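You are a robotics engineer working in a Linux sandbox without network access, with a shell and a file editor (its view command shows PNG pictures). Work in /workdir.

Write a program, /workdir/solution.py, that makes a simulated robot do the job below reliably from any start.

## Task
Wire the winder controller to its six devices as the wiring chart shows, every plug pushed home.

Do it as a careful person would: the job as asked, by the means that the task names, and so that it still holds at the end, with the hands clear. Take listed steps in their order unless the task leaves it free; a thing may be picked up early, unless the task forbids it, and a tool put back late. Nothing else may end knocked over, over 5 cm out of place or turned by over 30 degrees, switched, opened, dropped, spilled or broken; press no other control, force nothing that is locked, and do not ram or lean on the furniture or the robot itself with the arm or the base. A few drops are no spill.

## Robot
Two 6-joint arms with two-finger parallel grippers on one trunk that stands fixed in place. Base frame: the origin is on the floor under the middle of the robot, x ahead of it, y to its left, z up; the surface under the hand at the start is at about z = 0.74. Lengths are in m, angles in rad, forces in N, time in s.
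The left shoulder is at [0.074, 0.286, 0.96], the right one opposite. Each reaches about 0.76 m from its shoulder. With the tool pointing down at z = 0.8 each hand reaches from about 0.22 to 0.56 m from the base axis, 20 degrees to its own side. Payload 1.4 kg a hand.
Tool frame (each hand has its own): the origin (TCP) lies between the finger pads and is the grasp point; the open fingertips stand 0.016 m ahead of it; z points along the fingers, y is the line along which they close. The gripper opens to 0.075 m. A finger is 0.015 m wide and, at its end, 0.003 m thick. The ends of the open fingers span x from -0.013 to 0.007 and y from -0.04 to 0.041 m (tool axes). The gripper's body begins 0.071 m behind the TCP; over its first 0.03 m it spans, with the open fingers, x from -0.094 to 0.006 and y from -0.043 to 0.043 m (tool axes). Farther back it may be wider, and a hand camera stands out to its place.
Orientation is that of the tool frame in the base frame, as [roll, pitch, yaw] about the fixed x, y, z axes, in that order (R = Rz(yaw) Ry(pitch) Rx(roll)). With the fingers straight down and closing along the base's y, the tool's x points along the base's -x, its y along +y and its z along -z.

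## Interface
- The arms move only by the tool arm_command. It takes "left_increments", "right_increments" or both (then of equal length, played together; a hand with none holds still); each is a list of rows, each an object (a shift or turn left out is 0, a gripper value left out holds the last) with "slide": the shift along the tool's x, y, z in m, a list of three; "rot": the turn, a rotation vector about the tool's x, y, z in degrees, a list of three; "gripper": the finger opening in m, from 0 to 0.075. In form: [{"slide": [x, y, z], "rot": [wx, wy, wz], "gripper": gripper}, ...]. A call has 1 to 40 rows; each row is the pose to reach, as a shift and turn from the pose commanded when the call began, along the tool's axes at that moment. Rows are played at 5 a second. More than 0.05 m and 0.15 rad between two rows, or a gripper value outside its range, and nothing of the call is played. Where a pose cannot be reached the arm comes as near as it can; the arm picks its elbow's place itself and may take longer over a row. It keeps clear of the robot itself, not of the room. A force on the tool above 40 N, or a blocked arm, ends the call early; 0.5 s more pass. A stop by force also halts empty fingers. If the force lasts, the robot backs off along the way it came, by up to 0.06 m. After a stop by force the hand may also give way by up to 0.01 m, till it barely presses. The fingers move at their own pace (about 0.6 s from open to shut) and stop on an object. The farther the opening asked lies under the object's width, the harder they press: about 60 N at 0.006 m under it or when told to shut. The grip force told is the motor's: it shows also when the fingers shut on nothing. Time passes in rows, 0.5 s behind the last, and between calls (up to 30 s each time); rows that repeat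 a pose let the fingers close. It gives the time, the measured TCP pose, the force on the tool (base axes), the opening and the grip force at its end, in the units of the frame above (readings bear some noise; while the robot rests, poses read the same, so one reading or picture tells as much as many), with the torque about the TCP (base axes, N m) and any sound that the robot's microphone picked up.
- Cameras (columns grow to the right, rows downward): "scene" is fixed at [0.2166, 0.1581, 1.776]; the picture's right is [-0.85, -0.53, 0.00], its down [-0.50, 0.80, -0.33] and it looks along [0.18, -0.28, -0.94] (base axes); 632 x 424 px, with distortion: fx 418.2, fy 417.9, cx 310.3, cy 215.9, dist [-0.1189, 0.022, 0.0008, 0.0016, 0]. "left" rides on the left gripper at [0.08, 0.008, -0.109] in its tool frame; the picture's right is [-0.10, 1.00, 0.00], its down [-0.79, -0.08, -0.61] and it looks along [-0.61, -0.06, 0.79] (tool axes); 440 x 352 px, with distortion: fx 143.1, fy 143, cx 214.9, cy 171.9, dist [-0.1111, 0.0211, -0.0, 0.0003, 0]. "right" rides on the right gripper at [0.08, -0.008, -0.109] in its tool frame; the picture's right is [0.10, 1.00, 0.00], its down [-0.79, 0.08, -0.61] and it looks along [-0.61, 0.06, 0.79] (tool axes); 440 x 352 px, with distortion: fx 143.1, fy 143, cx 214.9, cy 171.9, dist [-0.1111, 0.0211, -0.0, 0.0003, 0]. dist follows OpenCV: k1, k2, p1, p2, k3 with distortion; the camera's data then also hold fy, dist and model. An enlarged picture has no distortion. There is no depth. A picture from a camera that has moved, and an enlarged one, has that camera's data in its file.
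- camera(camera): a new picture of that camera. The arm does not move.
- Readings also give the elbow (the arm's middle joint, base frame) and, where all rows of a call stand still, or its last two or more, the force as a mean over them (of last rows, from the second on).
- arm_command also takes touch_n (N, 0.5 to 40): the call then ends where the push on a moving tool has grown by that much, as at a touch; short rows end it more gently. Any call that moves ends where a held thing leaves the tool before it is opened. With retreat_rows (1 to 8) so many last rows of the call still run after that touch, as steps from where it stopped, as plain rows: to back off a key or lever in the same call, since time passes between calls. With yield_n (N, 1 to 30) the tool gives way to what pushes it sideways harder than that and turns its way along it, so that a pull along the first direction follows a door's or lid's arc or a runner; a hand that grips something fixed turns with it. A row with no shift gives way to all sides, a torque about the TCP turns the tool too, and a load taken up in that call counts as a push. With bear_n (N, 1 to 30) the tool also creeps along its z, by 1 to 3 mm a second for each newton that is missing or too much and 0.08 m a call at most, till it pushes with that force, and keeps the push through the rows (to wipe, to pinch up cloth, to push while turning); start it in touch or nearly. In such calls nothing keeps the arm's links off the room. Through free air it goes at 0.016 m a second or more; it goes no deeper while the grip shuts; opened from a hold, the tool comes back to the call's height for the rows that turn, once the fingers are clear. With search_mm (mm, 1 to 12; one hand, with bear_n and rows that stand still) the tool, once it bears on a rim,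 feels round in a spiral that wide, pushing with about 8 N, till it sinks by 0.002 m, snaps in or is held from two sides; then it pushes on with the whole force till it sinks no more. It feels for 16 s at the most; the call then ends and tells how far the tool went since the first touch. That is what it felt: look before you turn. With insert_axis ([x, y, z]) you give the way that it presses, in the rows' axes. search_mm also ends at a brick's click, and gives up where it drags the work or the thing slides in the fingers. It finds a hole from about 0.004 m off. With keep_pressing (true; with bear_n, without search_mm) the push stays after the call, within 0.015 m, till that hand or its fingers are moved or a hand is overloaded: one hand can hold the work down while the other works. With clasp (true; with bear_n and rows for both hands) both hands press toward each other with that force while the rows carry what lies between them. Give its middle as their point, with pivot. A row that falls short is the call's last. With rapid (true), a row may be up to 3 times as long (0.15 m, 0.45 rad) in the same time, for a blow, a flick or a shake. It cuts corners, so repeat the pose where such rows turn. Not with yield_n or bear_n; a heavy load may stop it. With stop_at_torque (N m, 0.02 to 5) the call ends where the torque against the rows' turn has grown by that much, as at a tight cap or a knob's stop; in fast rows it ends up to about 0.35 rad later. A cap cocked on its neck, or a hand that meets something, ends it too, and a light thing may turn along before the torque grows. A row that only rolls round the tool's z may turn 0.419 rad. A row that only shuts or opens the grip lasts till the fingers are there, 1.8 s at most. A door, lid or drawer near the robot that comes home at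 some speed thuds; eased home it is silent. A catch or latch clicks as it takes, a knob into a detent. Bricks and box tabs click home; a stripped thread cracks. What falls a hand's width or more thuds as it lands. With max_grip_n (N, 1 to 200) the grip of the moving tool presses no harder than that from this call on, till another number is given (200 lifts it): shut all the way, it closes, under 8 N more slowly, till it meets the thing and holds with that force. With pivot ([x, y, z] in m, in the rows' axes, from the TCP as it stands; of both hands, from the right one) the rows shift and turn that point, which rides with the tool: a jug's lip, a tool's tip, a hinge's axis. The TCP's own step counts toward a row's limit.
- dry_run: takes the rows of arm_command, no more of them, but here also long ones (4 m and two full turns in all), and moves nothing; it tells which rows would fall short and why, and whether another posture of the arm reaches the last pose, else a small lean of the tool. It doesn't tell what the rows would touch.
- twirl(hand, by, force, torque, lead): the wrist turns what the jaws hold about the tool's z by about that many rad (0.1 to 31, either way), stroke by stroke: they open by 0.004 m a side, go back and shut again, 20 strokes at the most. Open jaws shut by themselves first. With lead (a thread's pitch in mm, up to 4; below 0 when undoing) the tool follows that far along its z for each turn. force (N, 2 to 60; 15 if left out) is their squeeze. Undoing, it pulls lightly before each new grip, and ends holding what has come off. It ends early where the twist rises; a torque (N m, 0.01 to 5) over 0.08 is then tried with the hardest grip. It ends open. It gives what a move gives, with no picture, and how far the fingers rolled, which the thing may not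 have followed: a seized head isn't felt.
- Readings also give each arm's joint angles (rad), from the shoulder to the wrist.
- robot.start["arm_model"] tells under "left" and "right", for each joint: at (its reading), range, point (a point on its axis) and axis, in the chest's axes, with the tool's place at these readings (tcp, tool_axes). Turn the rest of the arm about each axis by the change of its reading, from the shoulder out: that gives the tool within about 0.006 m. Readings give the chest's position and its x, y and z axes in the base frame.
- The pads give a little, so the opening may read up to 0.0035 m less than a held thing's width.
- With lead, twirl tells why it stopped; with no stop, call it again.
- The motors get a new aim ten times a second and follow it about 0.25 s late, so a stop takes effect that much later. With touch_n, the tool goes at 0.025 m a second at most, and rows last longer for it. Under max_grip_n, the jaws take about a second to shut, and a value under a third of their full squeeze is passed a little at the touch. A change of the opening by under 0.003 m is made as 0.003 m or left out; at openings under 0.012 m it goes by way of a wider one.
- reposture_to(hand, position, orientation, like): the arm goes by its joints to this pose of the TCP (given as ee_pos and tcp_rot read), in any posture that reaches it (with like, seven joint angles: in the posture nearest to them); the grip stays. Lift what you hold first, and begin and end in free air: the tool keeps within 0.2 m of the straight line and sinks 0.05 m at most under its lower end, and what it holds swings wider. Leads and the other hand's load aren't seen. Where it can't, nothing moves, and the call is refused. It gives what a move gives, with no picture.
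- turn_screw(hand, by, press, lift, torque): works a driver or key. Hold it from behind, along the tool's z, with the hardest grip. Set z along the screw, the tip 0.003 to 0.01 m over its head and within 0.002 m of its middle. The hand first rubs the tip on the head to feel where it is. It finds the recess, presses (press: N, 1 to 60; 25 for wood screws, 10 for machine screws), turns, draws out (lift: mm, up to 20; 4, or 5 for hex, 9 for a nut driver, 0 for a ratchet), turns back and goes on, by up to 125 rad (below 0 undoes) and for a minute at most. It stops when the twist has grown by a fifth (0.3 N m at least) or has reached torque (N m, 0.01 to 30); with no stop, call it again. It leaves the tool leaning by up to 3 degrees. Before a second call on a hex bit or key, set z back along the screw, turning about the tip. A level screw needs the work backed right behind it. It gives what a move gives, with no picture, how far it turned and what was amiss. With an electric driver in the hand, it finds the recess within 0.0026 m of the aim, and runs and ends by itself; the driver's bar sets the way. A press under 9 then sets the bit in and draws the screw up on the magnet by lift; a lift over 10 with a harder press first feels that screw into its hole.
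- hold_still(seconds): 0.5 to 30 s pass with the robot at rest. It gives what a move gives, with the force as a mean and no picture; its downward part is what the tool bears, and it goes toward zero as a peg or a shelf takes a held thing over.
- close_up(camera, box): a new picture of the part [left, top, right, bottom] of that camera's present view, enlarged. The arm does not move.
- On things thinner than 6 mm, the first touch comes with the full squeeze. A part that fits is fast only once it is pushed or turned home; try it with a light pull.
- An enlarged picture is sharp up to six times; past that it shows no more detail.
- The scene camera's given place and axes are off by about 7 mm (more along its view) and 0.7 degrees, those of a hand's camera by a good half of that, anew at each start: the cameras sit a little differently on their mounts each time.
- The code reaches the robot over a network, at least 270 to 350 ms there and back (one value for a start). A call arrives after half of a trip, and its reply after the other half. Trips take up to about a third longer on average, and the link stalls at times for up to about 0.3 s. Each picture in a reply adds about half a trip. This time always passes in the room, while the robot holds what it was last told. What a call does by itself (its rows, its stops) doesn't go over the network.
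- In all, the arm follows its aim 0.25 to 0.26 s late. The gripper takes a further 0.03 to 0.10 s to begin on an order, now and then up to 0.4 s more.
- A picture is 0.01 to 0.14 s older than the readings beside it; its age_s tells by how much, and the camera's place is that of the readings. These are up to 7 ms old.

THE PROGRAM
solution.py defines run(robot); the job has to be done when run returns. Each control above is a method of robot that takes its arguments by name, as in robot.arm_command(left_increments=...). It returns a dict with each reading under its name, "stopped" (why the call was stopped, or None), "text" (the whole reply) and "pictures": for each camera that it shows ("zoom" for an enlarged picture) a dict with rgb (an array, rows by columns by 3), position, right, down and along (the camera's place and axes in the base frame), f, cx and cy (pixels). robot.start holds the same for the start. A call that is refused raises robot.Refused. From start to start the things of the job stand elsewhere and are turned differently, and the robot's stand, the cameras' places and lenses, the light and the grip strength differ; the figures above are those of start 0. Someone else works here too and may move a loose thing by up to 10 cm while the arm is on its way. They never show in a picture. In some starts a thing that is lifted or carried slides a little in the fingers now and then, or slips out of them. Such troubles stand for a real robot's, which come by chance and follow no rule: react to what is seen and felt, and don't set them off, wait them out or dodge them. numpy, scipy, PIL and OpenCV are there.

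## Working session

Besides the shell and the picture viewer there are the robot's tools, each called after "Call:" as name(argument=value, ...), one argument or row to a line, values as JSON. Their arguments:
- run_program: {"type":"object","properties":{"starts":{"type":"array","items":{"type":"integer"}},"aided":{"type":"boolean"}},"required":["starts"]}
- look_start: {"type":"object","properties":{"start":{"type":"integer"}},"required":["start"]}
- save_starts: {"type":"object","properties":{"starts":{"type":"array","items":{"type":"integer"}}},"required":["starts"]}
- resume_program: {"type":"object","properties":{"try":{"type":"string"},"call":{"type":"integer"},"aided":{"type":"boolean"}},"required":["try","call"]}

Start 0 reads:
time: 0.0
left_ee_pos: [0.27, 0.0494, 1.0008]
left_tcp_rot: [-3.14, 0.012, 3.136]
left_wrist_force: [0.6, 0.1, -0.3]
left_torque: [0.05, -0.05, 0.02]
left_gripper_width: 0.0751
left_gripper_force: 0.1
left_joint angles: [0.782, 0.325, 0.0, 1.361, 1.445, 1.578, 0.778]
left_elbow: [0.1339, 0.226, 1.21]
right_ee_pos: [0.3188, -0.2324, 1.0216]
right_tcp_rot: [3.133, 0.003, -3.141]
right_wrist_force: [0.4, -1.0, 0.2]
right_torque: [0.02, -0.01, 0.04]
right_gripper_width: 0.0751
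right_gripper_force: 0.0
right_joint angles: [0.216, 0.154, 0.0, 1.494, 1.491, 1.564, 0.215]
right_elbow: [0.119, -0.287, 1.221]
chest position: [0.0, -0.0002, 0.9601]
chest axes: [[1.0, -0.0004, 0.0], [0.0004, 1.0, 0.0], [0.0, 0.0, 1.0]]
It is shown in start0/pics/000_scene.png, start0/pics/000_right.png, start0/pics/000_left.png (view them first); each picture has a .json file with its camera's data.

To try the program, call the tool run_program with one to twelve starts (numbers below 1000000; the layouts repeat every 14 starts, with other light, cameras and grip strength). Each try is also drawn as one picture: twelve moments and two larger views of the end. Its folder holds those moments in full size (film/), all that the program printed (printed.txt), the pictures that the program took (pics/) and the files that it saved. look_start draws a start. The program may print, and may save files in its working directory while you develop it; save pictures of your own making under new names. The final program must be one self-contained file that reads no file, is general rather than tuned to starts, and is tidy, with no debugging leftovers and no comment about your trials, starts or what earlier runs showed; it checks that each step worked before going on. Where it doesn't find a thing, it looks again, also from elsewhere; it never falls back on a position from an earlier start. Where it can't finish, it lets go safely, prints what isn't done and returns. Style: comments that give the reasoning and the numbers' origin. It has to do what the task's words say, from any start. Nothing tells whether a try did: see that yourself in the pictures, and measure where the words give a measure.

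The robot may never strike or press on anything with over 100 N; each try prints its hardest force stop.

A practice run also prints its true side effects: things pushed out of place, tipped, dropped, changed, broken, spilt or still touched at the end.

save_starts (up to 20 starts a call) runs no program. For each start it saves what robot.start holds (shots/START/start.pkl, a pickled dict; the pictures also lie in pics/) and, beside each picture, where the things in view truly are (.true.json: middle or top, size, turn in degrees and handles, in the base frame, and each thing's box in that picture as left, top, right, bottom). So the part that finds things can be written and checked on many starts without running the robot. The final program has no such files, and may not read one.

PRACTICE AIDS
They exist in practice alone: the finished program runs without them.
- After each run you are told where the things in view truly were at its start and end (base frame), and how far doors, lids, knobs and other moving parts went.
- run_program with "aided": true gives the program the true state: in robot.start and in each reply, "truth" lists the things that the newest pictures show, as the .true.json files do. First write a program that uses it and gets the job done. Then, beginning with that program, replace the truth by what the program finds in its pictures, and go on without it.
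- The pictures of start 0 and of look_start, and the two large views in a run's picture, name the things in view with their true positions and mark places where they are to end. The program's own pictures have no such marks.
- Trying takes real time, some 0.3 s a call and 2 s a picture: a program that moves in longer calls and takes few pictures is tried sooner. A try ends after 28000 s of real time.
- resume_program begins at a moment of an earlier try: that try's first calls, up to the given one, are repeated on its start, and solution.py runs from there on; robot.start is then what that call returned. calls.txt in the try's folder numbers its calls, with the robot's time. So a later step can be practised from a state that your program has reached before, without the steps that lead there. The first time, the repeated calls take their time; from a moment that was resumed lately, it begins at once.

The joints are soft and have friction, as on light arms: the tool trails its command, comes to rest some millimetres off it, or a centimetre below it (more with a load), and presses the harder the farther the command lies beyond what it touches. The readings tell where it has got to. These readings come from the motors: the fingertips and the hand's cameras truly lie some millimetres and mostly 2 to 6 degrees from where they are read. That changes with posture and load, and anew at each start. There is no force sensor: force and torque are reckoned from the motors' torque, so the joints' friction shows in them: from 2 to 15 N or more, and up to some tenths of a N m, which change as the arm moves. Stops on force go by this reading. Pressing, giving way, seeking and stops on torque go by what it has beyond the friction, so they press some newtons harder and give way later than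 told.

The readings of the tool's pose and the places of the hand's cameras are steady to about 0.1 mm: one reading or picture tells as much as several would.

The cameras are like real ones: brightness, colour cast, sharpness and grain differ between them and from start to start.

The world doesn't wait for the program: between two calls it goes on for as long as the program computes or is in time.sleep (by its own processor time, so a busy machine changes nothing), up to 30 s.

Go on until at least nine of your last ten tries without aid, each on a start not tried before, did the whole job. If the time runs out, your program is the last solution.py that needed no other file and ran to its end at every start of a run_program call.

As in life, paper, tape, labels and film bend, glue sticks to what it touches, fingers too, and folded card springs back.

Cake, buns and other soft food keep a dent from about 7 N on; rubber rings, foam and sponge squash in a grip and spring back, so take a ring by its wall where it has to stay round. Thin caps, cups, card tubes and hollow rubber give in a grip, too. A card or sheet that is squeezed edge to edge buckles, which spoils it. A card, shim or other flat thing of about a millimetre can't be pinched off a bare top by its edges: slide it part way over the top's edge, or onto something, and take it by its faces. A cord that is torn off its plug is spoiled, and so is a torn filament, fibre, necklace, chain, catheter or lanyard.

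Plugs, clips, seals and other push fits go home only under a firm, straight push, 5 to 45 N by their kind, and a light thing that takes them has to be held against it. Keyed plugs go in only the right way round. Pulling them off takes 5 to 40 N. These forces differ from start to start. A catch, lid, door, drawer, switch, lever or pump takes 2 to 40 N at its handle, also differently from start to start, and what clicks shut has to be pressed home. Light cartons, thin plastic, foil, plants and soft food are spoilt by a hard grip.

```bash
cd /workdir; ls -laR . | head -60; cat start0/pics/*.json; nproc; free -g; python3 --version; pip list 2>/dev/null
```

```text
.:
total 16
drwxr-xr-x  4 agent agent 4096 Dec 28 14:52 .
drwxr-xr-x 22 root  root  4096 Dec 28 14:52 ..
drwxr-xr-x  2 agent agent 4096 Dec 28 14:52 pics
drwxr-xr-x  3 agent agent 4096 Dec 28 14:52 start0

./pics:
total 8
drwxr-xr-x 2 agent agent 4096 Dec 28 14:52 .
drwxr-xr-x 4 agent agent 4096 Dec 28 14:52 ..

./start0:
total 12
drwxr-xr-x 3 agent agent 4096 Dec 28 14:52 .
drwxr-xr-x 4 agent agent 4096 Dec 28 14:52 ..
drwxr-xr-x 2 agent agent 4096 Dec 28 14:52 pics

./start0/pics:
total 928
drwxr-xr-x 2 agent agent   4096 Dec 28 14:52 .
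drwxr-xr-x 3 agent agent   4096 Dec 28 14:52 ..
-rw-r--r-- 1 agent agent    276 Jan  1  1970 000_left.json
-rw-r--r-- 1 agent agent 227996 Jan  1  1970 000_left.png
-rw-r--r-- 1 agent agent    273 Jan  1  1970 000_right.json
-rw-r--r-- 1 agent agent 233519 Jan  1  1970 000_right.png
-rw-r--r-- 1 agent agent    272 Jan  1  1970 000_scene.json
-rw-r--r-- 1 agent agent 462519 Jan  1  1970 000_scene.png
{"position": [0.1886, 0.0581, 1.1096], "right": [0.1029, 0.9947, -0.0007], "down": [0.7795, -0.0801, 0.6212], "along": [0.6178, -0.0645, -0.7836], "f": 143.1, "cx": 214.9, "cy": 171.9, "fy": 143.0, "dist": [-0.1111, 0.0211, -0.0, 0.0003, 0], "model": "radial", "age_s": 0.014}{"position": [0.2382, -0.241, 1.1316], "right": [-0.097, 0.9953, 0.0077], "down": [0.7846, 0.0717, 0.6157], "along": [0.6123, 0.0658, -0.7879], "f": 143.1, "cx": 214.9, "cy": 171.9, "fy": 143.0, "dist": [-0.1111, 0.0211, -0.0, 0.0003, 0], "model": "radial", "age_s": 0.032}{"position": [0.2166, 0.1581, 1.776], "right": [-0.85, -0.5268, 0.0], "down": [-0.4964, 0.801, -0.3347], "along": [0.1763, -0.2845, -0.9423], "f": 418.2, "cx": 310.3, "cy": 215.9, "fy": 417.9, "dist": [-0.1189, 0.022, 0.0008, 0.0016, 0], "model": "radial", "age_s": 0.034}2
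               total        used        free      shared  buff/cache   available
Mem:               3           0           3           0           0           3
Swap:              0           0           0
Python 3.13.15
```

View /workdir/start0/pics/000_scene.png

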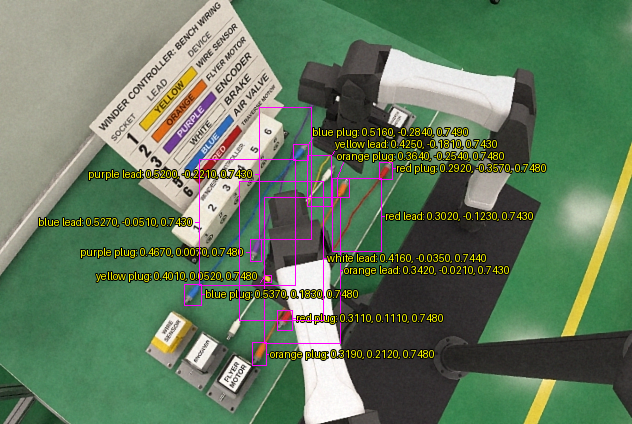

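View /workdir/start0/pics/000_right.png

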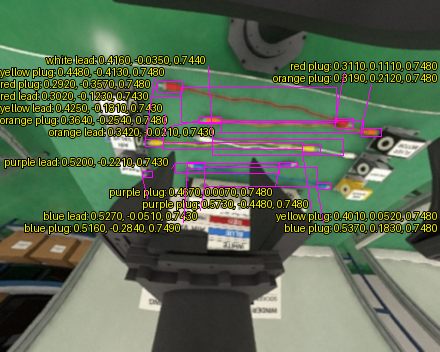

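View /workdir/start0/pics/000_left.png

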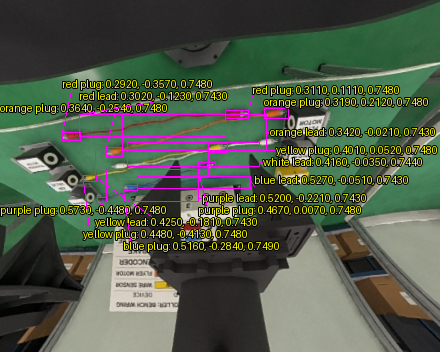

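Call:
save_starts(
  starts=[0,1,2,3,4,5,6,7,8,9,10,11,12,13],
)

```text
shots/0: start.pkl, pics/000_scene.true.json, pics/000_right.true.json, pics/000_left.true.json
shots/1: start.pkl, pics/000_scene.true.json, pics/000_right.true.json, pics/000_left.true.json
shots/2: start.pkl, pics/000_scene.true.json, pics/000_right.true.json, pics/000_left.true.json
shots/3: start.pkl, pics/000_scene.true.json, pics/000_right.true.json, pics/000_left.true.json
shots/4: start.pkl, pics/000_scene.true.json, pics/000_right.true.json, pics/000_left.true.json
shots/5: start.pkl, pics/000_scene.true.json, pics/000_right.true.json, pics/000_left.true.json
shots/6: start.pkl, pics/000_scene.true.json, pics/000_right.true.json, pics/000_left.true.json
shots/7: start.pkl, pics/000_scene.true.json, pics/000_right.true.json, pics/000_left.true.json
shots/8: start.pkl, pics/000_scene.true.json, pics/000_right.true.json, pics/000_left.true.json
shots/9: start.pkl, pics/000_scene.true.json, pics/000_right.true.json, pics/000_left.true.json
shots/10: start.pkl, pics/000_scene.true.json, pics/000_right.true.json, pics/000_left.true.json
shots/11: start.pkl, pics/000_scene.true.json, pics/000_right.true.json, pics/000_left.true.json
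shots/12: start.pkl, pics/000_scene.true.json, pics/000_right.true.json, pics/000_left.true.json
shots/13: start.pkl, pics/000_scene.true.json, pics/000_right.true.json, pics/000_left.true.json
```

```bash
cd /workdir; python3 -c "
import numpy, scipy, cv2, PIL; print(numpy.__version__, scipy.__version__, cv2.__version__, PIL.__version__)"; python3 -c "import matplotlib; print(matplotlib.__version__)"; python3 -c "import torch"; python3 -c "import sklearn"; fc-list | head; which gcc g++ tesseract; ls $(python3 -c "import numpy,os;print(os.path.dirname(os.path.dirname(numpy.__file__)))")
```

```text
2.3.5 1.16.1 4.12.0 12.3.0
OpenGL
PIL
__pycache__
absl
absl_py-2.2.2.dist-info
etils
etils-1.12.0.dist-info
fsspec
fsspec-2024.12.0.dist-info
glfw
glfw-2.10.0.dist-info
importlib_resources
importlib_resources-6.4.4.dist-info
mujoco
mujoco-3.10.0.dist-info
mujoco.libs
numpy
numpy-2.3.5.dist-info
numpy.libs
pillow-12.3.0.dist-info
pillow.libs
pyopengl-3.1.10.dist-info
scipy
scipy-1.16.1.dist-info
scipy.libs
typing_extensions-4.15.0.dist-info
typing_extensions.py
zipp
zipp-3.21.0.dist-infoTraceback (most recent call last):
  File "<string>", line 1, in <module>
    import matplotlib; print(matplotlib.__version__)
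    ^^^^^^^^^^^^^^^^^
ModuleNotFoundError: No module named 'matplotlib'
Traceback (most recent call last):
  File "<string>", line 1, in <module>
    import torch
ModuleNotFoundError: No module named 'torch'
Traceback (most recent call last):
  File "<string>", line 1, in <module>
    import sklearn
ModuleNotFoundError: No module named 'sklearn'
bash: fc-list: command not found
which: no gcc in (/usr/local/sbin:/usr/local/bin:/usr/sbin:/usr/bin:/sbin:/bin)
which: no g++ in (/usr/local/sbin:/usr/local/bin:/usr/sbin:/usr/bin:/sbin:/bin)
which: no tesseract in (/usr/local/sbin:/usr/local/bin:/usr/sbin:/usr/bin:/sbin:/bin)
```

```bash
cd /workdir; ls -R shots/0; cat shots/0/pics/000_scene.true.json; echo; python3 -c "
import pickle
d=pickle.load(open('shots/0/start.pkl','rb'))
for k,v in d.items():
    if k=='pictures':
        for c,p in v.items(): print(c,{a:(b if a!='rgb' else b.shape) for a,b in p.items()})
    else: print(k,':',v)
"
```

```text
shots/0:
pics
start.pkl

shots/0/pics:
000_left.json
000_left.png
000_left.true.json
000_right.json
000_right.png
000_right.true.json
000_scene.json
000_scene.png
000_scene.true.json
{"time_s": 0.0, "things": [{"name": "orange lead", "centre": [0.342, -0.021, 0.743], "corners": [[0.361, -0.227, 0.748], [0.361, -0.227, 0.748], [0.322, 0.185, 0.748], [0.322, 0.185, 0.748]], "top_z": 0.748, "box": [264, 197, 340, 343]}, {"name": "orange plug", "centre": [0.319, 0.212, 0.748], "size": [0.017, 0.017, 0.056], "yaw": 5.0, "tilt": 91, "foot_top_z": [0.74, 0.757], "box": [252, 342, 266, 365]}, {"name": "orange plug", "centre": [0.364, -0.254, 0.748], "size": [0.017, 0.017, 0.056], "yaw": -174.0, "tilt": 91, "foot_top_z": [0.74, 0.757], "box": [337, 178, 349, 197]}, {"name": "purple lead", "centre": [0.52, -0.221, 0.743], "corners": [[0.567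, -0.422, 0.748], [0.567, -0.422, 0.748], [0.473, -0.019, 0.748], [0.473, -0.019, 0.748]], "top_z": 0.748, "box": [259, 107, 311, 239]}, {"name": "purple plug", "centre": [0.467, 0.007, 0.748], "size": [0.017, 0.017, 0.056], "yaw": 13.0, "tilt": 91, "foot_top_z": [0.74, 0.757], "box": [250, 239, 261, 261]}, {"name": "purple plug", "centre": [0.573, -0.448, 0.748], "size": [0.017, 0.017, 0.056], "yaw": -167.0, "tilt": 91, "foot_top_z": [0.74, 0.757]}, {"name": "yellow lead", "centre": [0.425, -0.181, 0.743], "corners": [[0.446, -0.386, 0.748], [0.446, -0.386, 0.748], [0.404, 0.025, 0.748], [0.404, 0.025, 0.748]], "top_z": 0.748, "box": [307, 155, 331, 206]}, {"name": "yellow plug", "centre": [0.401, 0.052, 0.748], "size": [0.017, 0.017, 0.056], "yaw": 6.0, "tilt": 91, "foot_top_z": [0.739, 0.757], "box": [264, 275, 271, 282]}, {"name": "yellow plug", "centre": [0.448, -0.413, 0.748], "size": [0.017, 0.017, 0.056], "yaw": -175.0, "tilt": 91, "foot_top_z": [0.74, 0.757]}, {"name": "red lead", "centre": [0.302, -0.123, 0.743], "corners": [[0.293, -0.33, 0.748], [0.293, -0.33, 0.748], [0.31, 0.084, 0.748], [0.31, 0.084, 0.748]], "top_z": 0.748, "box": [332, 178, 381, 251]}, {"name": "red plug", "centre": [0.311, 0.111, 0.748], "size": [0.017, 0.017, 0.056], "yaw": -2.0, "tilt": 91, "foot_top_z": [0.74, 0.757], "box": [277, 310, 292, 330]}, {"name": "red plug", "centre": [0.292, -0.357, 0.748], "size": [0.017, 0.017, 0.056], "yaw": 178.0, "tilt": 91, "foot_top_z": [0.74, 0.757], "box": [379, 162, 392, 179]}, {"name": "blue lead", "centre": [0.527, -0.051, 0.743], "corners": [[0.518, -0.257, 0.75], [0.518, -0.257, 0.75], [0.536, 0.156, 0.748], [0.536, 0.156, 0.748]], "top_z": 0.75, "box": [199, 159, 295, 285]}, {"name": "blue plug", "centre": [0.537, 0.183, 0.748], "size": [0.017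, 0.017, 0.056], "yaw": -3.0, "tilt": 91, "foot_top_z": [0.74, 0.757], "box": [184, 284, 201, 305]}, {"name": "blue plug", "centre": [0.516, -0.284, 0.749], "size": [0.017, 0.017, 0.056], "yaw": 175.0, "tilt": 88, "foot_top_z": [0.74, 0.758], "box": [293, 144, 308, 160]}, {"name": "white lead", "centre": [0.416, -0.035, 0.744], "corners": [[0.419, -0.241, 0.75], [0.419, -0.241, 0.75], [0.403, 0.172, 0.748], [0.403, 0.172, 0.748]], "top_z": 0.75, "box": [239, 181, 323, 320]}]}
stopped : None
text : time: 0.0
left_ee_pos: [0.27, 0.0494, 1.0008]
left_tcp_rot: [-3.14, 0.012, 3.136]
left_wrist_force: [0.6, 0.1, -0.3]
left_torque: [0.05, -0.05, 0.02]
left_gripper_width: 0.0751
left_gripper_force: 0.1
left_joint angles: [0.782, 0.325, 0.0, 1.361, 1.445, 1.578, 0.778]
left_elbow: [0.1339, 0.226, 1.21]
right_ee_pos: [0.3188, -0.2324, 1.0216]
right_tcp_rot: [3.133, 0.003, -3.141]
right_wrist_force: [0.4, -1.0, 0.2]
right_torque: [0.02, -0.01, 0.04]
right_gripper_width: 0.0751
right_gripper_force: 0.0
right_joint angles: [0.216, 0.154, 0.0, 1.494, 1.491, 1.564, 0.215]
right_elbow: [0.119, -0.287, 1.221]
chest position: [0.0, -0.0002, 0.9601]
chest axes: [[1.0, -0.0004, 0.0], [0.0004, 1.0, 0.0], [0.0, 0.0, 1.0]]
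time : 0.0
left_ee_pos : [0.27, 0.0494, 1.0008]
left_tcp_rot : [-3.14, 0.012, 3.136]
left_wrist_force : [0.6, 0.1, -0.3]
left_torque : [0.05, -0.05, 0.02]
left_gripper_width : 0.0751
left_gripper_force : 0.1
left_joint angles : [0.782, 0.325, 0.0, 1.361, 1.445, 1.578, 0.778]
left_elbow : [0.1339, 0.226, 1.21]
right_ee_pos : [0.3188, -0.2324, 1.0216]
right_tcp_rot : [3.133, 0.003, -3.141]
right_wrist_force : [0.4, -1.0, 0.2]
right_torque : [0.02, -0.01, 0.04]
right_gripper_width : 0.0751
right_gripper_force : 0.0
right_joint angles : [0.216, 0.154, 0.0, 1.494, 1.491, 1.564, 0.215]
right_elbow : [0.119, -0.287, 1.221]
chest position : [0.0, -0.0002, 0.9601]
chest axes : [[1.0, -0.0004, 0.0], [0.0004, 1.0, 0.0], [0.0, 0.0, 1.0]]
scene {'position': array([0.2166, 0.1581, 1.776 ]), 'right': array([-0.85  , -0.5268,  0.    ]), 'down': array([-0.4964,  0.801 , -0.3347]), 'along': array([ 0.1763, -0.2845, -0.9423]), 'f': 418.2, 'cx': 310.3, 'cy': 215.9, 'fy': 417.9, 'dist': array([-0.1189,  0.022 ,  0.0008,  0.0016,  0.    ]), 'model': 'radial', 'age_s': 0.034, 'rgb': (424, 632, 3)}
right {'position': array([ 0.2382, -0.241 ,  1.1316]), 'right': array([-0.097 ,  0.9953,  0.0077]), 'down': array([0.7846, 0.0717, 0.6157]), 'along': array([ 0.6123,  0.0658, -0.7879]), 'f': 143.1, 'cx': 214.9, 'cy': 171.9, 'fy': 143.0, 'dist': array([-0.1111,  0.0211, -0.    ,  0.0003,  0.    ]), 'model': 'radial', 'age_s': 0.032, 'rgb': (352, 440, 3)}
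left {'position': array([0.1886, 0.0581, 1.1096]), 'right': array([ 1.029e-01,  9.947e-01, -7.000e-04]), 'down': array([ 0.7795, -0.0801,  0.6212]), 'along': array([ 0.6178, -0.0645, -0.7836]), 'f': 143.1, 'cx': 214.9, 'cy': 171.9, 'fy': 143.0, 'dist': array([-0.1111,  0.0211, -0.    ,  0.0003,  0.    ]), 'model': 'radial', 'age_s': 0.014, 'rgb': (352, 440, 3)}
arm_model : {'left': {'at': [0.78226, 0.32533, 0.0, 1.36101, 1.44566, 1.57743, 0.77807], 'range': [[-2.58309, 3.01942], [-1.53589, 2.05949], [0.0, 0.0], [0.03491, 3.05433], [-1.53589, 1.53589], [0.03491, 3.10669], [-2.05949, 2.05949]], 'point': [[0.06, 0.3, -0.0409], [0.0742, 0.2859, 0.0], [0.0742, 0.2859, 0.0], [0.134, 0.2264, 0.2501], [0.3116, 0.05, 0.2815], [0.3401, 0.0216, 0.2079], [0.3125, 0.0494, 0.1722]], 'axis': [[0.0, 0.0, -1.0], [0.7049, 0.7093, 0.0], [0.0, 0.0, 0.0], [0.7049, 0.7093, 0.0], [0.7049, 0.7093, 0.0], [0.7093, -0.7049, 0.0095], [-0.0114, 0.002, 0.9999]], 'slides': [False, False, False, False, False, False, False], 'tcp': [0.27, 0.0493, 0.0407], 'tool_axes': [[-0.9999, 0.0041, -0.0114], [0.0041, 1.0, -0.0019], [0.0114, -0.002, -0.9999]]}, 'right': {'at': [0.21607, 0.15289, 0.0, 1.4933, 1.48981, 1.56364, 0.21537], 'range': [[-2.58309, 3.01942], [-1.53589, 2.05949], [0.0, 0.0], [0.03491, 3.05433], [-1.53589, 1.53589], [0.03491, 3.10669], [-2.05949, 2.05949]], 'point': [[0.06, -0.3, -0.0409], [0.0795, -0.2957, 0.0], [0.0795, -0.2957, 0.0], [0.1188, -0.2871, 0.2609], [0.3618, -0.2337, 0.3023], [0.4008, -0.2252, 0.2285], [0.3624, -0.2333, 0.193]], 'axis': [[0.0, 0.0, 1.0], [-0.2145, 0.9767, 0.0], [0.0, 0.0, 0.0], [-0.2145, 0.9767, 0.0], [-0.2145, 0.9767, 0.0], [-0.9767, -0.2145, -0.0056], [0.004, 0.0082, -1.0]], 'slides': [False, False, False, False, False, False, False], 'tcp': [0.3189, -0.2323, 0.0618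], 'tool_axes': [[-1.0, -0.0008, -0.004], [-0.0008, 1.0, 0.0082], [0.004, 0.0082, -1.0]]}}
```

```bash
cd /workdir; mkdir -p v; python3 -c "
import pickle, numpy as np, cv2
ims=[]
for s in range(14):
    d=pickle.load(open(f'shots/{s}/start.pkl','rb'))
    im=d['scene']['rgb'][:,:,::-1].copy()
    cv2.putText(im,str(s),(5,25),0,0.9,(0,0,255),2)
    ims.append(im)
    print(s,d['scene']['position'],d['scene']['along'],d['scene']['f'],d['scene']['rgb'].shape,d['left']['f'],d['left']['rgb'].shape,d['left_ee_pos'],d['right_ee_pos'])
ims+= [ims[0]*0]*2
for k in range(4):
    a=ims[4*k:4*k+4]
    cv2.imwrite(f'v/m{k}.png',np.vstack([np.hstack(a[:2]),np.hstack(a[2:])]))
"
```

```text
Traceback (most recent call last):
  File "<string>", line 6, in <module>
    im=d['scene']['rgb'][:,:,::-1].copy()
       ~^^^^^^^^^
KeyError: 'scene'
```

View /workdir/v/m0.png

```text
The path /workdir/v/m0.png does not exist. Please provide a valid path.
```

View /workdir/v/m1.png

```text
The path /workdir/v/m1.png does not exist. Please provide a valid path.
```

View /workdir/v/m2.png

```text
The path /workdir/v/m2.png does not exist. Please provide a valid path.
```

View /workdir/v/m3.png

```text
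The path /workdir/v/m3.png does not exist. Please provide a valid path.
```

```bash
cd /workdir; mkdir -p v; python3 -c "
import pickle, numpy as np, cv2
ims=[]
for s in range(14):
    d=pickle.load(open(f'shots/{s}/start.pkl','rb'));p=d['pictures']
    im=p['scene']['rgb'][:,:,::-1].copy()
    cv2.putText(im,str(s),(5,25),0,0.9,(0,0,255),2)
    ims.append(im)
    print(s,p['scene']['position'],p['scene']['along'],p['scene']['f'],p['scene']['rgb'].shape,p['left']['f'],p['left']['rgb'].shape,d['left_ee_pos'],d['right_ee_pos'], d['chest position'])
ims+= [ims[0]*0]*2
for k in range(4):
    a=ims[4*k:4*k+4]
    cv2.imwrite(f'v/m{k}.png',np.vstack([np.hstack(a[:2]),np.hstack(a[2:])]))
"
```

```text
0 [0.2166 0.1581 1.776 ] [ 0.1763 -0.2845 -0.9423] 418.2 (424, 632, 3) 143.1 (352, 440, 3) [0.27, 0.0494, 1.0008] [0.3188, -0.2324, 1.0216] [0.0, -0.0002, 0.9601]
1 [ 0.1876 -0.3135  1.7901] [ 0.2307  0.2472 -0.9411] 433.3 (424, 632, 3) 143.1 (352, 440, 3) [0.2706, 0.0296, 1.002] [0.3221, -0.2275, 1.0002] [0.0002, 0.0, 0.9599]
2 [0.0151 0.1032 1.8097] [ 0.3988 -0.0647 -0.9148] 496.5 (424, 632, 3) 143.1 (352, 440, 3) [0.2844, 0.4336, 1.0007] [0.2902, -0.162, 0.9992] [-0.0001, 0.0, 0.9602]
3 [0.4098 0.6429 1.4949] [-0.0286 -0.6994 -0.7141] 411.4 (424, 632, 3) 143.1 (352, 440, 3) [0.2972, 0.1515, 1.0002] [0.2584, -0.0918, 0.9996] [-0.0001, -0.0, 0.9601]
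4 [ 0.2155 -0.7461  1.4651] [ 0.2486  0.6878 -0.682 ] 424.0 (424, 632, 3) 143.1 (352, 440, 3) [0.3125, 0.1183, 1.0008] [0.3063, -0.1442, 1.0042] [-0.0, 0.0, 0.9601]
5 [-0.4922  0.9053  1.8938] [ 0.5353 -0.5682 -0.625 ] 520.6 (424, 632, 3) 143.1 (352, 440, 3) [0.2583, 0.0893, 1.0003] [0.305, -0.146, 1.004] [0.0001, -0.0, 0.96]
6 [ 0.1501 -1.0153  1.7002] [ 0.125   0.7162 -0.6866] 520.6 (424, 632, 3) 143.1 (352, 440, 3) [0.2705, 0.0427, 1.0009] [0.3261, -0.2225, 1.0003] [-0.0001, 0.0001, 0.9599]
7 [ 0.2178 -0.6601  1.5832] [ 0.1771  0.548  -0.8175] 446.0 (424, 632, 3) 143.1 (352, 440, 3) [0.2602, 0.0853, 1.0002] [0.2923, -0.16, 0.9994] [-0.0001, -0.0001, 0.9599]
8 [ 0.1281 -0.2001  2.203 ] [ 0.1547  0.1277 -0.9797] 463.3 (424, 632, 3) 143.1 (352, 440, 3) [0.2821, 0.4343, 0.9968] [0.2768, -0.1866, 1.0315] [0.0, 0.0001, 0.96]
9 [ 0.2118 -1.0198  1.768 ] [ 0.0865  0.6865 -0.722 ] 520.6 (424, 632, 3) 143.1 (352, 440, 3) [0.2664, 0.0592, 1.0008] [0.2901, -0.1674, 0.9996] [-0.0, -0.0002, 0.9599]
10 [-0.1243 -0.2461  2.0983] [ 0.3608  0.1034 -0.9269] 520.6 (424, 632, 3) 143.1 (352, 440, 3) [0.2635, 0.08, 1.0] [0.3182, -0.2331, 1.0] [0.0, -0.0, 0.96]
11 [ 0.0538 -0.1889  2.1465] [ 0.2835  0.1637 -0.9449] 520.6 (424, 632, 3) 143.1 (352, 440, 3) [0.2855, 0.4324, 0.9972] [0.3142, -0.2386, 1.0243] [-0.0, -0.0001, 0.96]
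12 [0.1769 0.8854 1.6696] [ 0.1315 -0.7263 -0.6747] 520.6 (424, 632, 3) 143.1 (352, 440, 3) [0.2608, 0.0819, 1.024] [0.2956, -0.1539, 0.999] [0.0, 0.0001, 0.9599]
13 [ 0.1264 -0.2923  1.76  ] [ 0.2364  0.1112 -0.9653] 370.2 (424, 632, 3) 143.1 (352, 440, 3) [0.2648, 0.072, 1.0003] [0.325, -0.2187, 0.9996] [-0.0001, 0.0001, 0.9599]
```

View /workdir/v/m0.png

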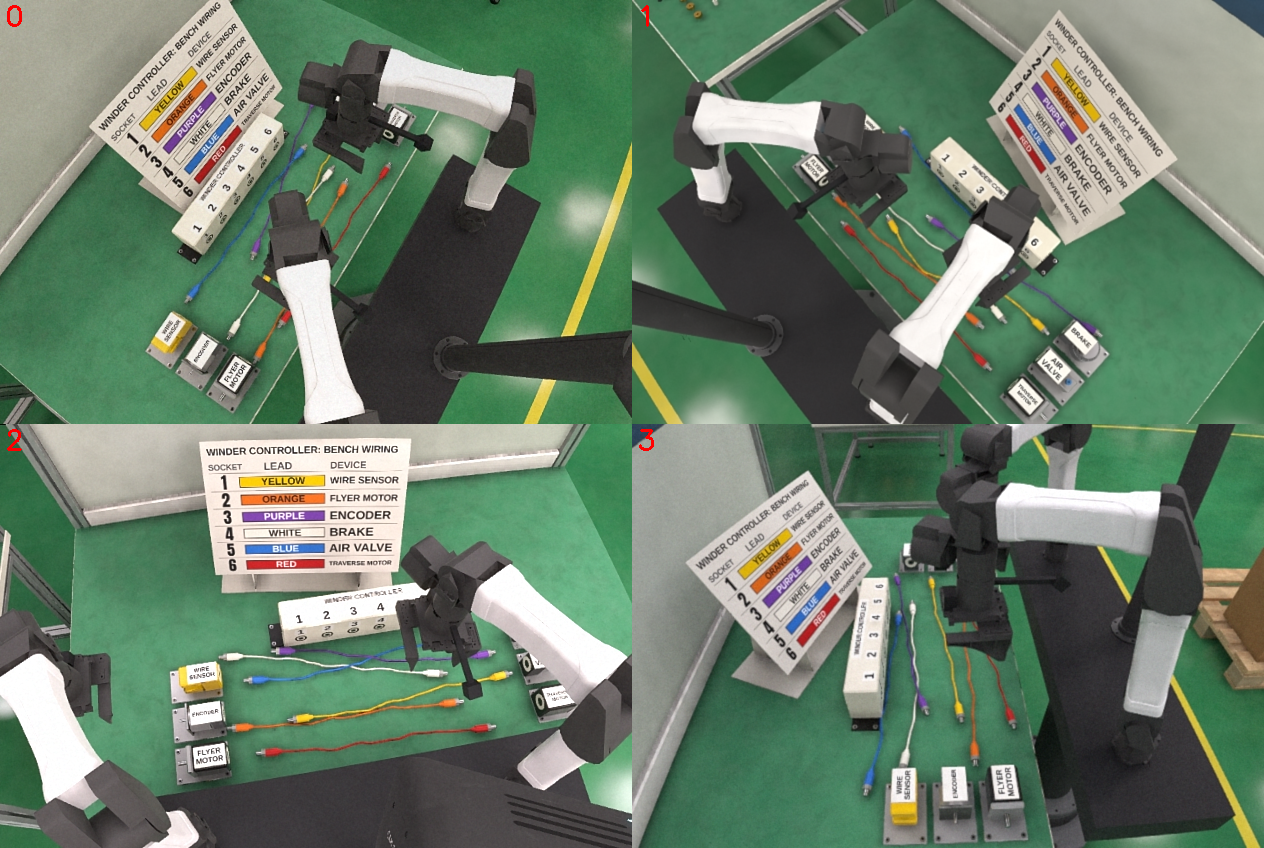

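View /workdir/v/m1.png

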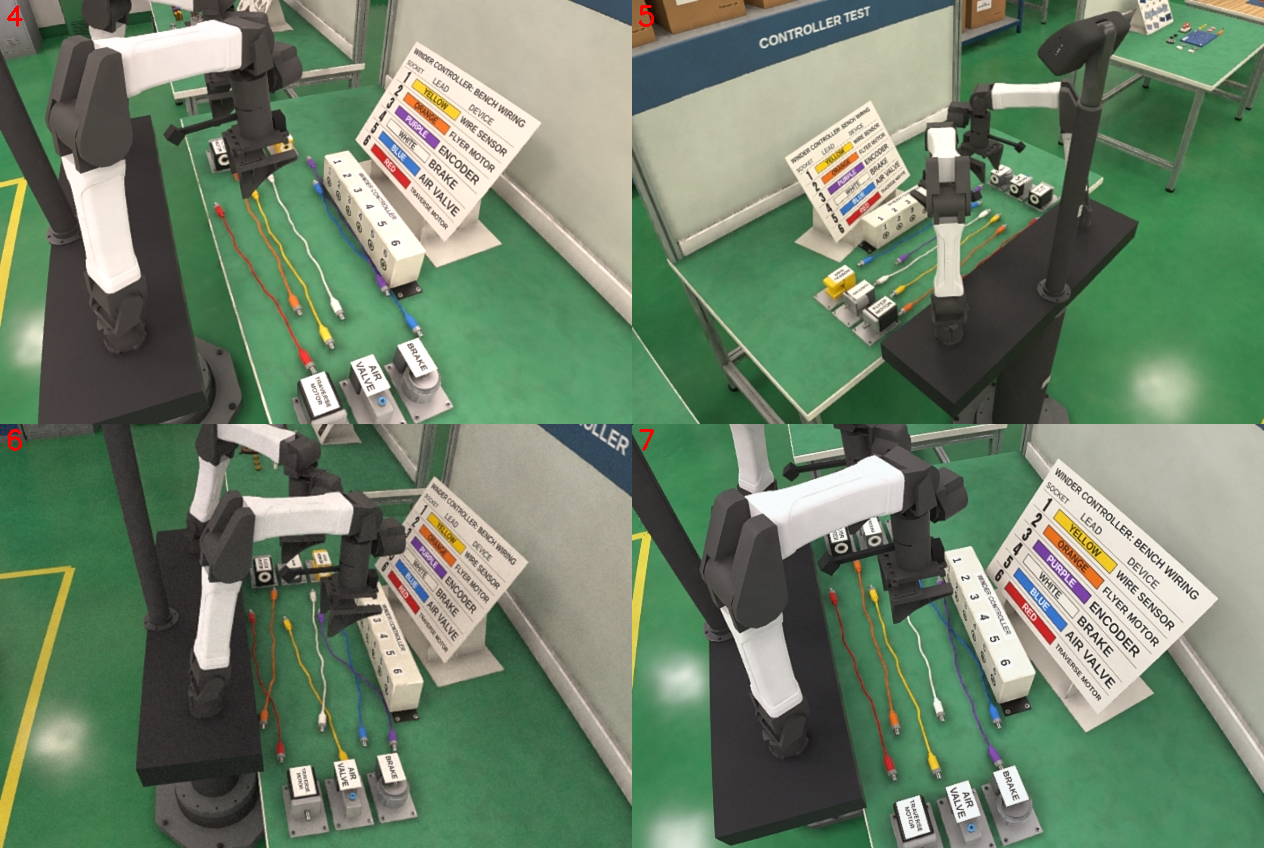

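View /workdir/v/m2.png

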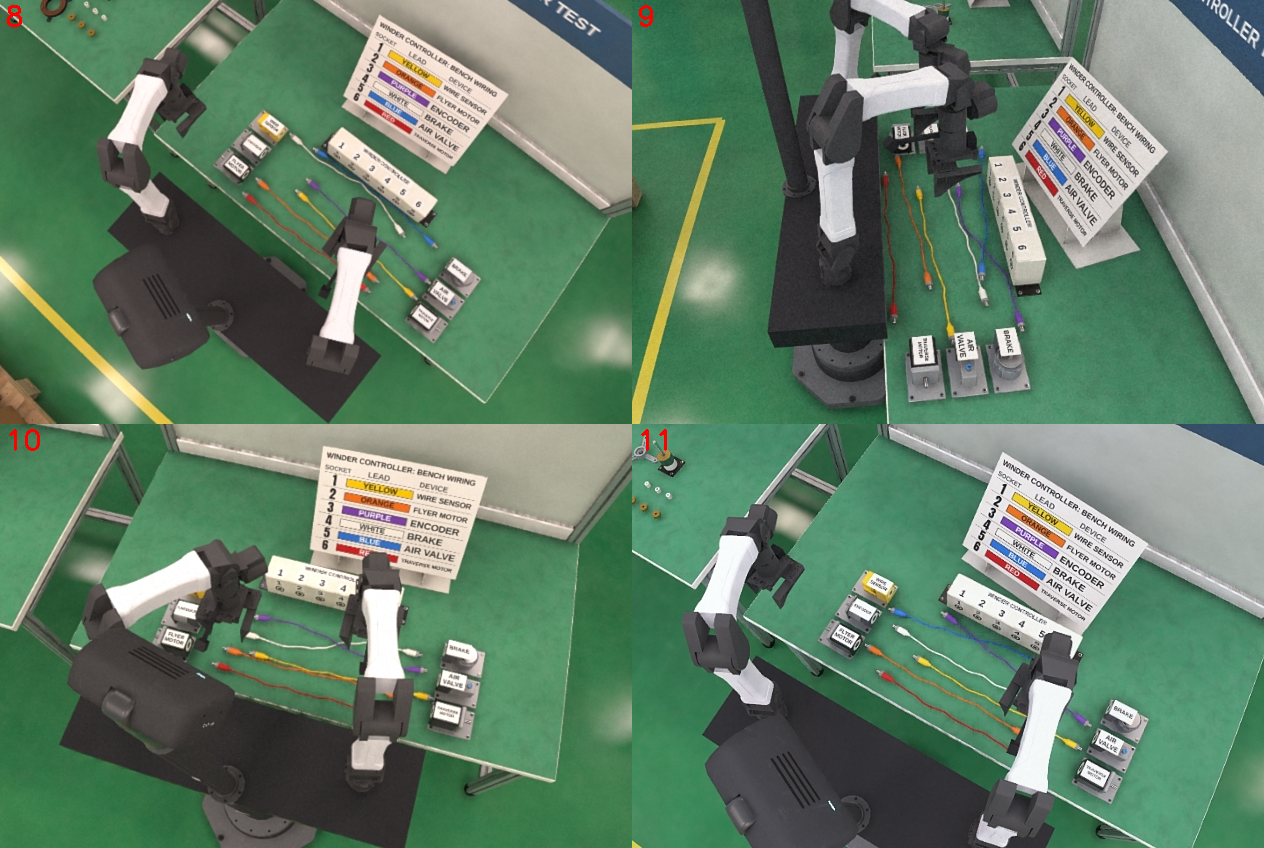

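View /workdir/v/m3.png

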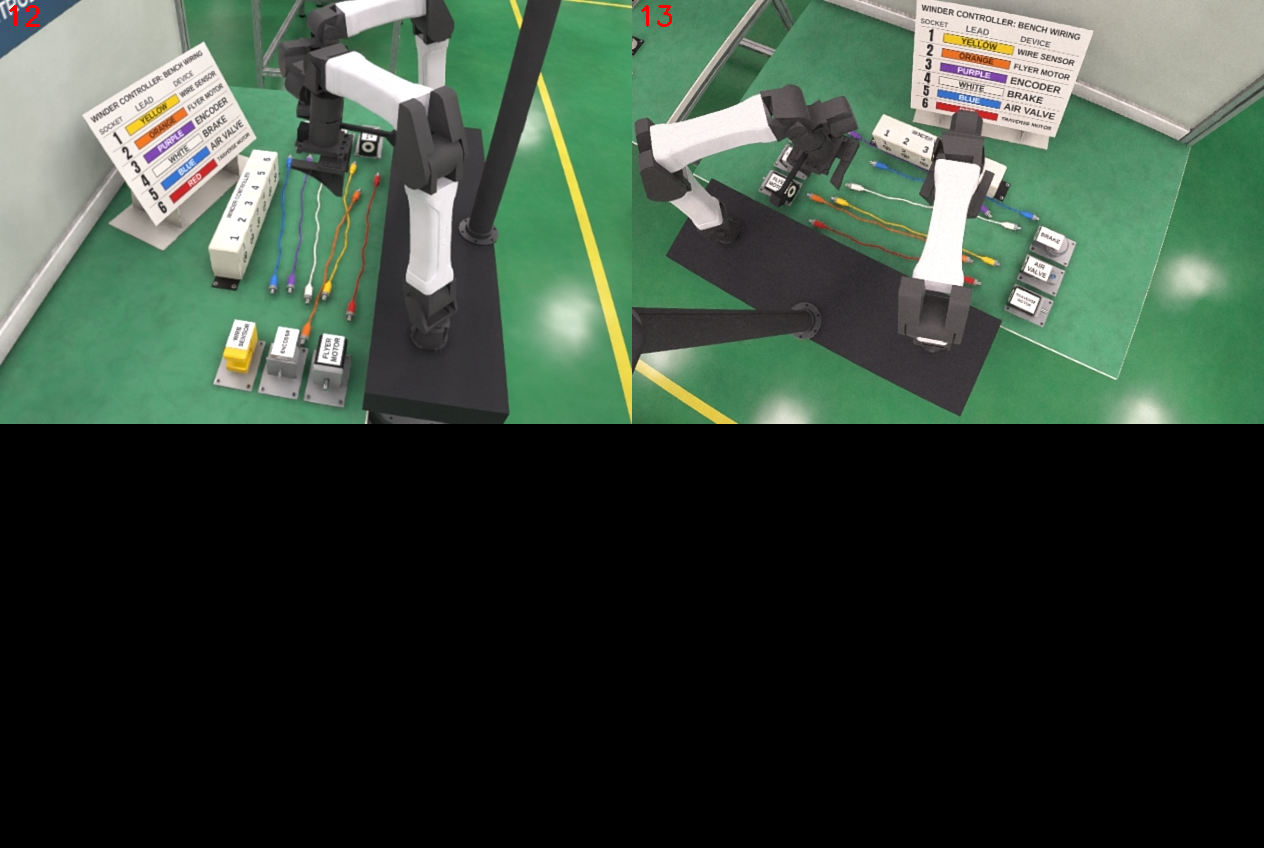

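```bash
cd /workdir; python3 -c "
import json,glob
for s in range(14):
    T={}
    for c in ['scene','left','right']:
        for t in json.load(open(f'shots/{s}/pics/000_{c}.true.json'))['things']:
            T[(t['name'],tuple(t['centre']))]=t
    print(s, sorted(set(k[0] for k in T if 'plug' not in k[0] and 'lead' not in k[0])))
    print('   ', ' | '.join(f\"{k[0][:3]} {k[1][0]:.3f},{k[1][1]:.3f},{k[1][2]:.3f} {t['yaw']:.0f}\" for k,t in sorted(T.items()) if 'plug' in k[0]))
"
cat > solution.py <<'E'
import pickle, numpy as np
def run(robot):
    print(robot.start.keys())
    print(robot.start.get('truth'))
    print([m for m in dir(robot) if not m.startswith('_')])
    for box in ([170,100,300,270],[140,300,270,420],[170,190,240,260],[170,270,230,320],[220,300,300,370]):
        r=robot.close_up(camera='scene',box=box)
        print(r.keys(), r['text'], {k:(v if k!='rgb' else v.shape) for k,v in r['pictures']['zoom'].items()})
E
```

```text
0 []
    blu 0.516,-0.284,0.749 175 | blu 0.537,0.183,0.748 -3 | ora 0.319,0.212,0.748 5 | ora 0.364,-0.254,0.748 -174 | pur 0.467,0.007,0.748 13 | pur 0.573,-0.448,0.748 -167 | red 0.292,-0.357,0.748 178 | red 0.311,0.111,0.748 -2 | yel 0.401,0.052,0.748 6 | yel 0.448,-0.413,0.748 -175
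1 []
    blu 0.480,-0.246,0.748 173 | blu 0.542,0.218,0.748 -8 | ora 0.283,0.187,0.748 5 | ora 0.325,-0.279,0.748 -175 | pur 0.426,-0.030,0.748 11 | pur 0.515,-0.489,0.748 -169 | red 0.250,0.108,0.748 3 | red 0.272,-0.360,0.748 -177 | yel 0.341,0.040,0.748 -13 | yel 0.430,-0.396,0.748 -178
2 []
    blu 0.401,0.164,0.748 -5 | blu 0.426,-0.301,0.748 -177 | ora 0.275,-0.256,0.748 177 | ora 0.298,0.212,0.748 -3 | pur 0.375,-0.364,0.748 -177 | pur 0.460,0.094,0.748 -8 | red 0.207,-0.310,0.748 177 | red 0.234,0.157,0.748 -3 | yel 0.297,0.080,0.748 -1 | yel 0.318,-0.388,0.748 -177
3 []
    blu 0.496,-0.175,0.748 178 | blu 0.537,0.291,0.748 -8 | ora 0.314,-0.233,0.748 178 | ora 0.327,0.234,0.748 -2 | pur 0.430,0.111,0.749 19 | pur 0.507,-0.350,0.748 -167 | red 0.240,0.153,0.748 8 | red 0.309,-0.310,0.748 -172 | yel 0.351,0.132,0.748 7 | yel 0.404,-0.333,0.748 -174
4 []
    blu 0.549,0.076,0.748 -1 | blu 0.570,-0.389,0.748 -177 | ora 0.358,0.207,0.748 1 | ora 0.368,-0.261,0.748 -179 | pur 0.558,-0.279,0.749 178 | pur 0.572,0.189,0.748 -1 | red 0.281,0.077,0.748 8 | red 0.347,-0.386,0.748 -172 | yel 0.383,0.115,0.748 2 | yel 0.400,-0.353,0.748 -178
5 []
    blu 0.442,-0.257,0.749 169 | blu 0.503,0.206,0.748 -4 | ora 0.269,0.254,0.748 3 | ora 0.291,-0.214,0.748 -177 | pur 0.428,0.121,0.748 3 | pur 0.498,-0.338,0.748 -173 | red 0.232,-0.323,0.748 178 | red 0.245,0.145,0.748 -2 | yel 0.336,0.221,0.748 1 | yel 0.342,-0.246,0.748 -179
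6 []
    blu 0.391,-0.350,0.748 174 | blu 0.431,0.116,0.748 -1 | ora 0.178,-0.265,0.749 168 | ora 0.256,0.196,0.748 -8 | pur 0.375,0.075,0.748 -5 | pur 0.455,-0.369,0.748 172 | red 0.182,0.103,0.748 2 | red 0.204,-0.361,0.748 178 | yel 0.277,0.058,0.748 8 | yel 0.338,-0.406,0.748 -172
7 []
    blu 0.409,0.144,0.748 0 | blu 0.453,-0.316,0.748 177 | ora 0.251,-0.268,0.748 178 | ora 0.265,0.200,0.748 -2 | pur 0.422,-0.401,0.748 -174 | pur 0.455,0.064,0.748 -5 | red 0.186,0.109,0.748 4 | red 0.219,-0.358,0.748 -176 | yel 0.285,0.088,0.748 2 | yel 0.302,-0.380,0.748 -178
8 []
    blu 0.545,-0.360,0.748 175 | blu 0.554,0.107,0.748 5 | ora 0.336,-0.281,0.748 178 | ora 0.350,0.187,0.748 -2 | pur 0.438,-0.409,0.748 178 | pur 0.454,0.058,0.748 -2 | red 0.287,0.189,0.748 1 | red 0.294,-0.279,0.748 -179 | yel 0.372,-0.407,0.748 176 | yel 0.401,0.060,0.748 -4
9 []
    blu 0.401,-0.241,0.748 170 | blu 0.478,0.220,0.748 -8 | ora 0.217,0.210,0.748 6 | ora 0.266,-0.255,0.748 -174 | pur 0.384,0.058,0.748 -5 | pur 0.464,-0.393,0.748 -178 | red 0.176,0.128,0.748 0 | red 0.177,-0.340,0.748 -180 | yel 0.269,0.057,0.748 4 | yel 0.304,-0.410,0.748 -176
10 []
    blu 0.582,0.234,0.749 8 | ora 0.312,-0.341,0.748 180 | ora 0.313,0.127,0.748 0 | pur 0.400,-0.382,0.748 -169 | pur 0.432,0.080,0.748 11 | red 0.242,-0.326,0.748 178 | red 0.260,0.141,0.748 -2 | whi 0.372,0.095,0.748 0 | yel 0.321,0.052,0.748 1 | yel 0.330,-0.416,0.748 -179
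11 []
    blu 0.483,0.203,0.748 9 | blu 0.558,-0.258,0.748 -171 | ora 0.348,-0.265,0.748 179 | ora 0.352,0.203,0.748 -1 | pur 0.459,-0.397,0.748 170 | pur 0.541,0.064,0.748 -8 | red 0.286,-0.333,0.748 178 | red 0.304,0.134,0.748 -2 | yel 0.387,-0.400,0.748 180 | yel 0.392,0.068,0.748 -1
12 []
    blu 0.395,0.142,0.748 8 | blu 0.457,-0.322,0.748 -172 | ora 0.246,-0.204,0.749 169 | ora 0.298,0.260,0.748 -4 | pur 0.356,0.132,0.748 6 | pur 0.401,-0.334,0.748 -174 | red 0.197,-0.284,0.748 178 | red 0.212,0.183,0.748 -2 | yel 0.270,-0.326,0.748 176 | yel 0.273,0.139,0.748 -4
13 []
    blu 0.422,0.058,0.748 6 | blu 0.468,-0.407,0.748 -176 | ora 0.252,0.182,0.748 3 | ora 0.276,-0.285,0.748 -177 | pur 0.428,-0.283,0.749 155 | pur 0.480,0.178,0.748 -6 | red 0.186,0.136,0.748 5 | red 0.228,-0.330,0.748 -175 | yel 0.274,0.109,0.748 3 | yel 0.300,-0.358,0.748 -177
```

Call:
run_program(
  starts=[0],
  aided=true,
)

```text
start 0: the program ran to its end; ended at 3 s after 5 calls; force stops 0; side effects: none; picture: runs/002_start0/film.png
truly, at the start (base frame, m): orange lead middle [0.342, -0.021, 0.743]; orange plug middle [0.319, 0.212, 0.748], turned 5.0 degrees; orange plug middle [0.364, -0.254, 0.748], turned -174.0 degrees; purple lead middle [0.52, -0.221, 0.743]; purple plug middle [0.467, 0.007, 0.748], turned 13.0 degrees; purple plug middle [0.573, -0.448, 0.748], turned -167.0 degrees; yellow lead middle [0.425, -0.181, 0.743]; yellow plug middle [0.401, 0.052, 0.748], turned 6.0 degrees; yellow plug middle [0.448, -0.413, 0.748], turned -175.0 degrees; red lead middle [0.302, -0.123, 0.743]; red plug middle [0.311, 0.111, 0.748], turned -2.0 degrees; red plug middle [0.292, -0.357, 0.748], turned 178.0 degrees; blue lead middle [0.527, -0.051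, 0.743]; blue plug middle [0.537, 0.183, 0.748], turned -3.0 degrees; blue plug middle [0.516, -0.284, 0.749], turned 175.0 degrees; white lead middle [0.416, -0.035, 0.744]
truly, at the end (base frame, m): orange lead middle [0.342, -0.021, 0.743]; orange plug middle [0.319, 0.212, 0.748], turned 5.0 degrees; orange plug middle [0.364, -0.254, 0.748], turned -174.0 degrees; purple lead middle [0.52, -0.221, 0.743]; purple plug middle [0.467, 0.007, 0.748], turned 13.0 degrees; purple plug middle [0.573, -0.448, 0.748], turned -167.0 degrees; yellow lead middle [0.425, -0.181, 0.743]; yellow plug middle [0.401, 0.052, 0.748], turned 6.0 degrees; yellow plug middle [0.448, -0.413, 0.748], turned -175.0 degrees; red lead middle [0.302, -0.123, 0.743]; red plug middle [0.311, 0.111, 0.748], turned -2.0 degrees; red plug middle [0.292, -0.357, 0.748], turned 178.0 degrees; blue lead middle [0.527, -0.051, 0.743]; blue plug middle [0.537, 0.183, 0.748], turned -3.0 degrees; blue plug middle [0.516, -0.284, 0.749], turned 175.0 degrees; white lead middle [0.416, -0.035, 0.744]
: 'blue plug', 'centre': [0.537, 0.183, 0.748], 'size': [0.017, 0.017, 0.056], 'yaw': -3.0, 'tilt': 91, 'foot_top_z': [0.74, 0.757]}, {'name': 'blue plug', 'centre': [0.516, -0.284, 0.749], 'size': [0.017, 0.017, 0.056], 'yaw': 175.0, 'tilt': 88, 'foot_top_z': [0.74, 0.758]}, {'name': 'white lead', 'centre': [0.416, -0.035, 0.744], 'corners': [[0.419, -0.241, 0.75], [0.419, -0.241, 0.75], [0.403, 0.172, 0.748], [0.403, 0.172, 0.748]], 'top_z': 0.75}]
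['Refused', 'start']
dict_keys(['stopped', 'text', '2.42 times; it has an f, cx and cy of its own', 'truth', 'pictures']) 2.42 times; it has an f, cx and cy of its own {'position': array([0.2166, 0.1581, 1.776 ]), 'right': array([-0.85  , -0.5268,  0.    ]), 'down': array([-0.4964,  0.801 , -0.3347]), 'along': array([ 0.1763, -0.2845, -0.9423]), 'f': 1012.6, 'cx': 502.6, 'cy': 288.0, 'age_s': 0.024, 'rgb': (421, 632, 3)}
dict_keys(['stopped', 'text', '3.24 times; it has an f, cx and cy of its own', 'truth', 'pictures']) 3.24 times; it has an f, cx and cy of its own {'position': array([0.2166, 0.1581, 1.776 ]), 'right': array([-0.85  , -0.5268,  0.    ]), 'down': array([-0.4964,  0.801 , -0.3347]), 'along': array([ 0.1763, -0.2845, -0.9423]), 'f': 1354.5, 'cx': 672.2, 'cy': -274.1, 'age_s': 0.043, 'rgb': (421, 632, 3)}
dict_keys(['stopped', 'text', '5.92 times; it has an f, cx and cy of its own', 'truth', 'pictures']) 5.92 times; it has an f, cx and cy of its own {'position': array([0.2166, 0.1581, 1.776 ]), 'right': array([-0.85  , -0.5268,  0.    ]), 'down': array([-0.4964,  0.801 , -0.3347]), 'along': array([ 0.1763, -0.2845, -0.9423]), 'f': 2474.8, 'cx': 946.8, 'cy': 155.9, 'age_s': 0.029, 'rgb': (421, 632, 3)}
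dict_keys(['stopped', 'text', '8.12 times; it has an f, cx and cy of its own', 'truth', 'pictures']) 8.12 times; it has an f, cx and cy of its own {'position': array([0.2166, 0.1581, 1.776 ]), 'right': array([-0.85  , -0.5268,  0.    ]), 'down': array([-0.4964,  0.801 , -0.3347]), 'along': array([ 0.1763, -0.2845, -0.9423]), 'f': 3394.5, 'cx': 1226.4, 'cy': -442.3, 'age_s': 0.018, 'rgb': (421, 632, 3)}
dict_keys(['stopped', 'text', '5.76 times; it has an f, cx and cy of its own', 'truth', 'pictures']) 5.76 times; it has an f, cx and cy of its own {'position': array([0.2166, 0.1581, 1.776 ]), 'right': array([-0.85  , -0.5268,  0.    ]), 'down': array([-0.4964,  0.801 , -0.3347]), 'along': array([ 0.1763, -0.2845, -0.9423]), 'f': 2409.4, 'cx': 612.0, 'cy': -487.1, 'age_s': 0.043, 'rgb': (421, 632, 3)}
```

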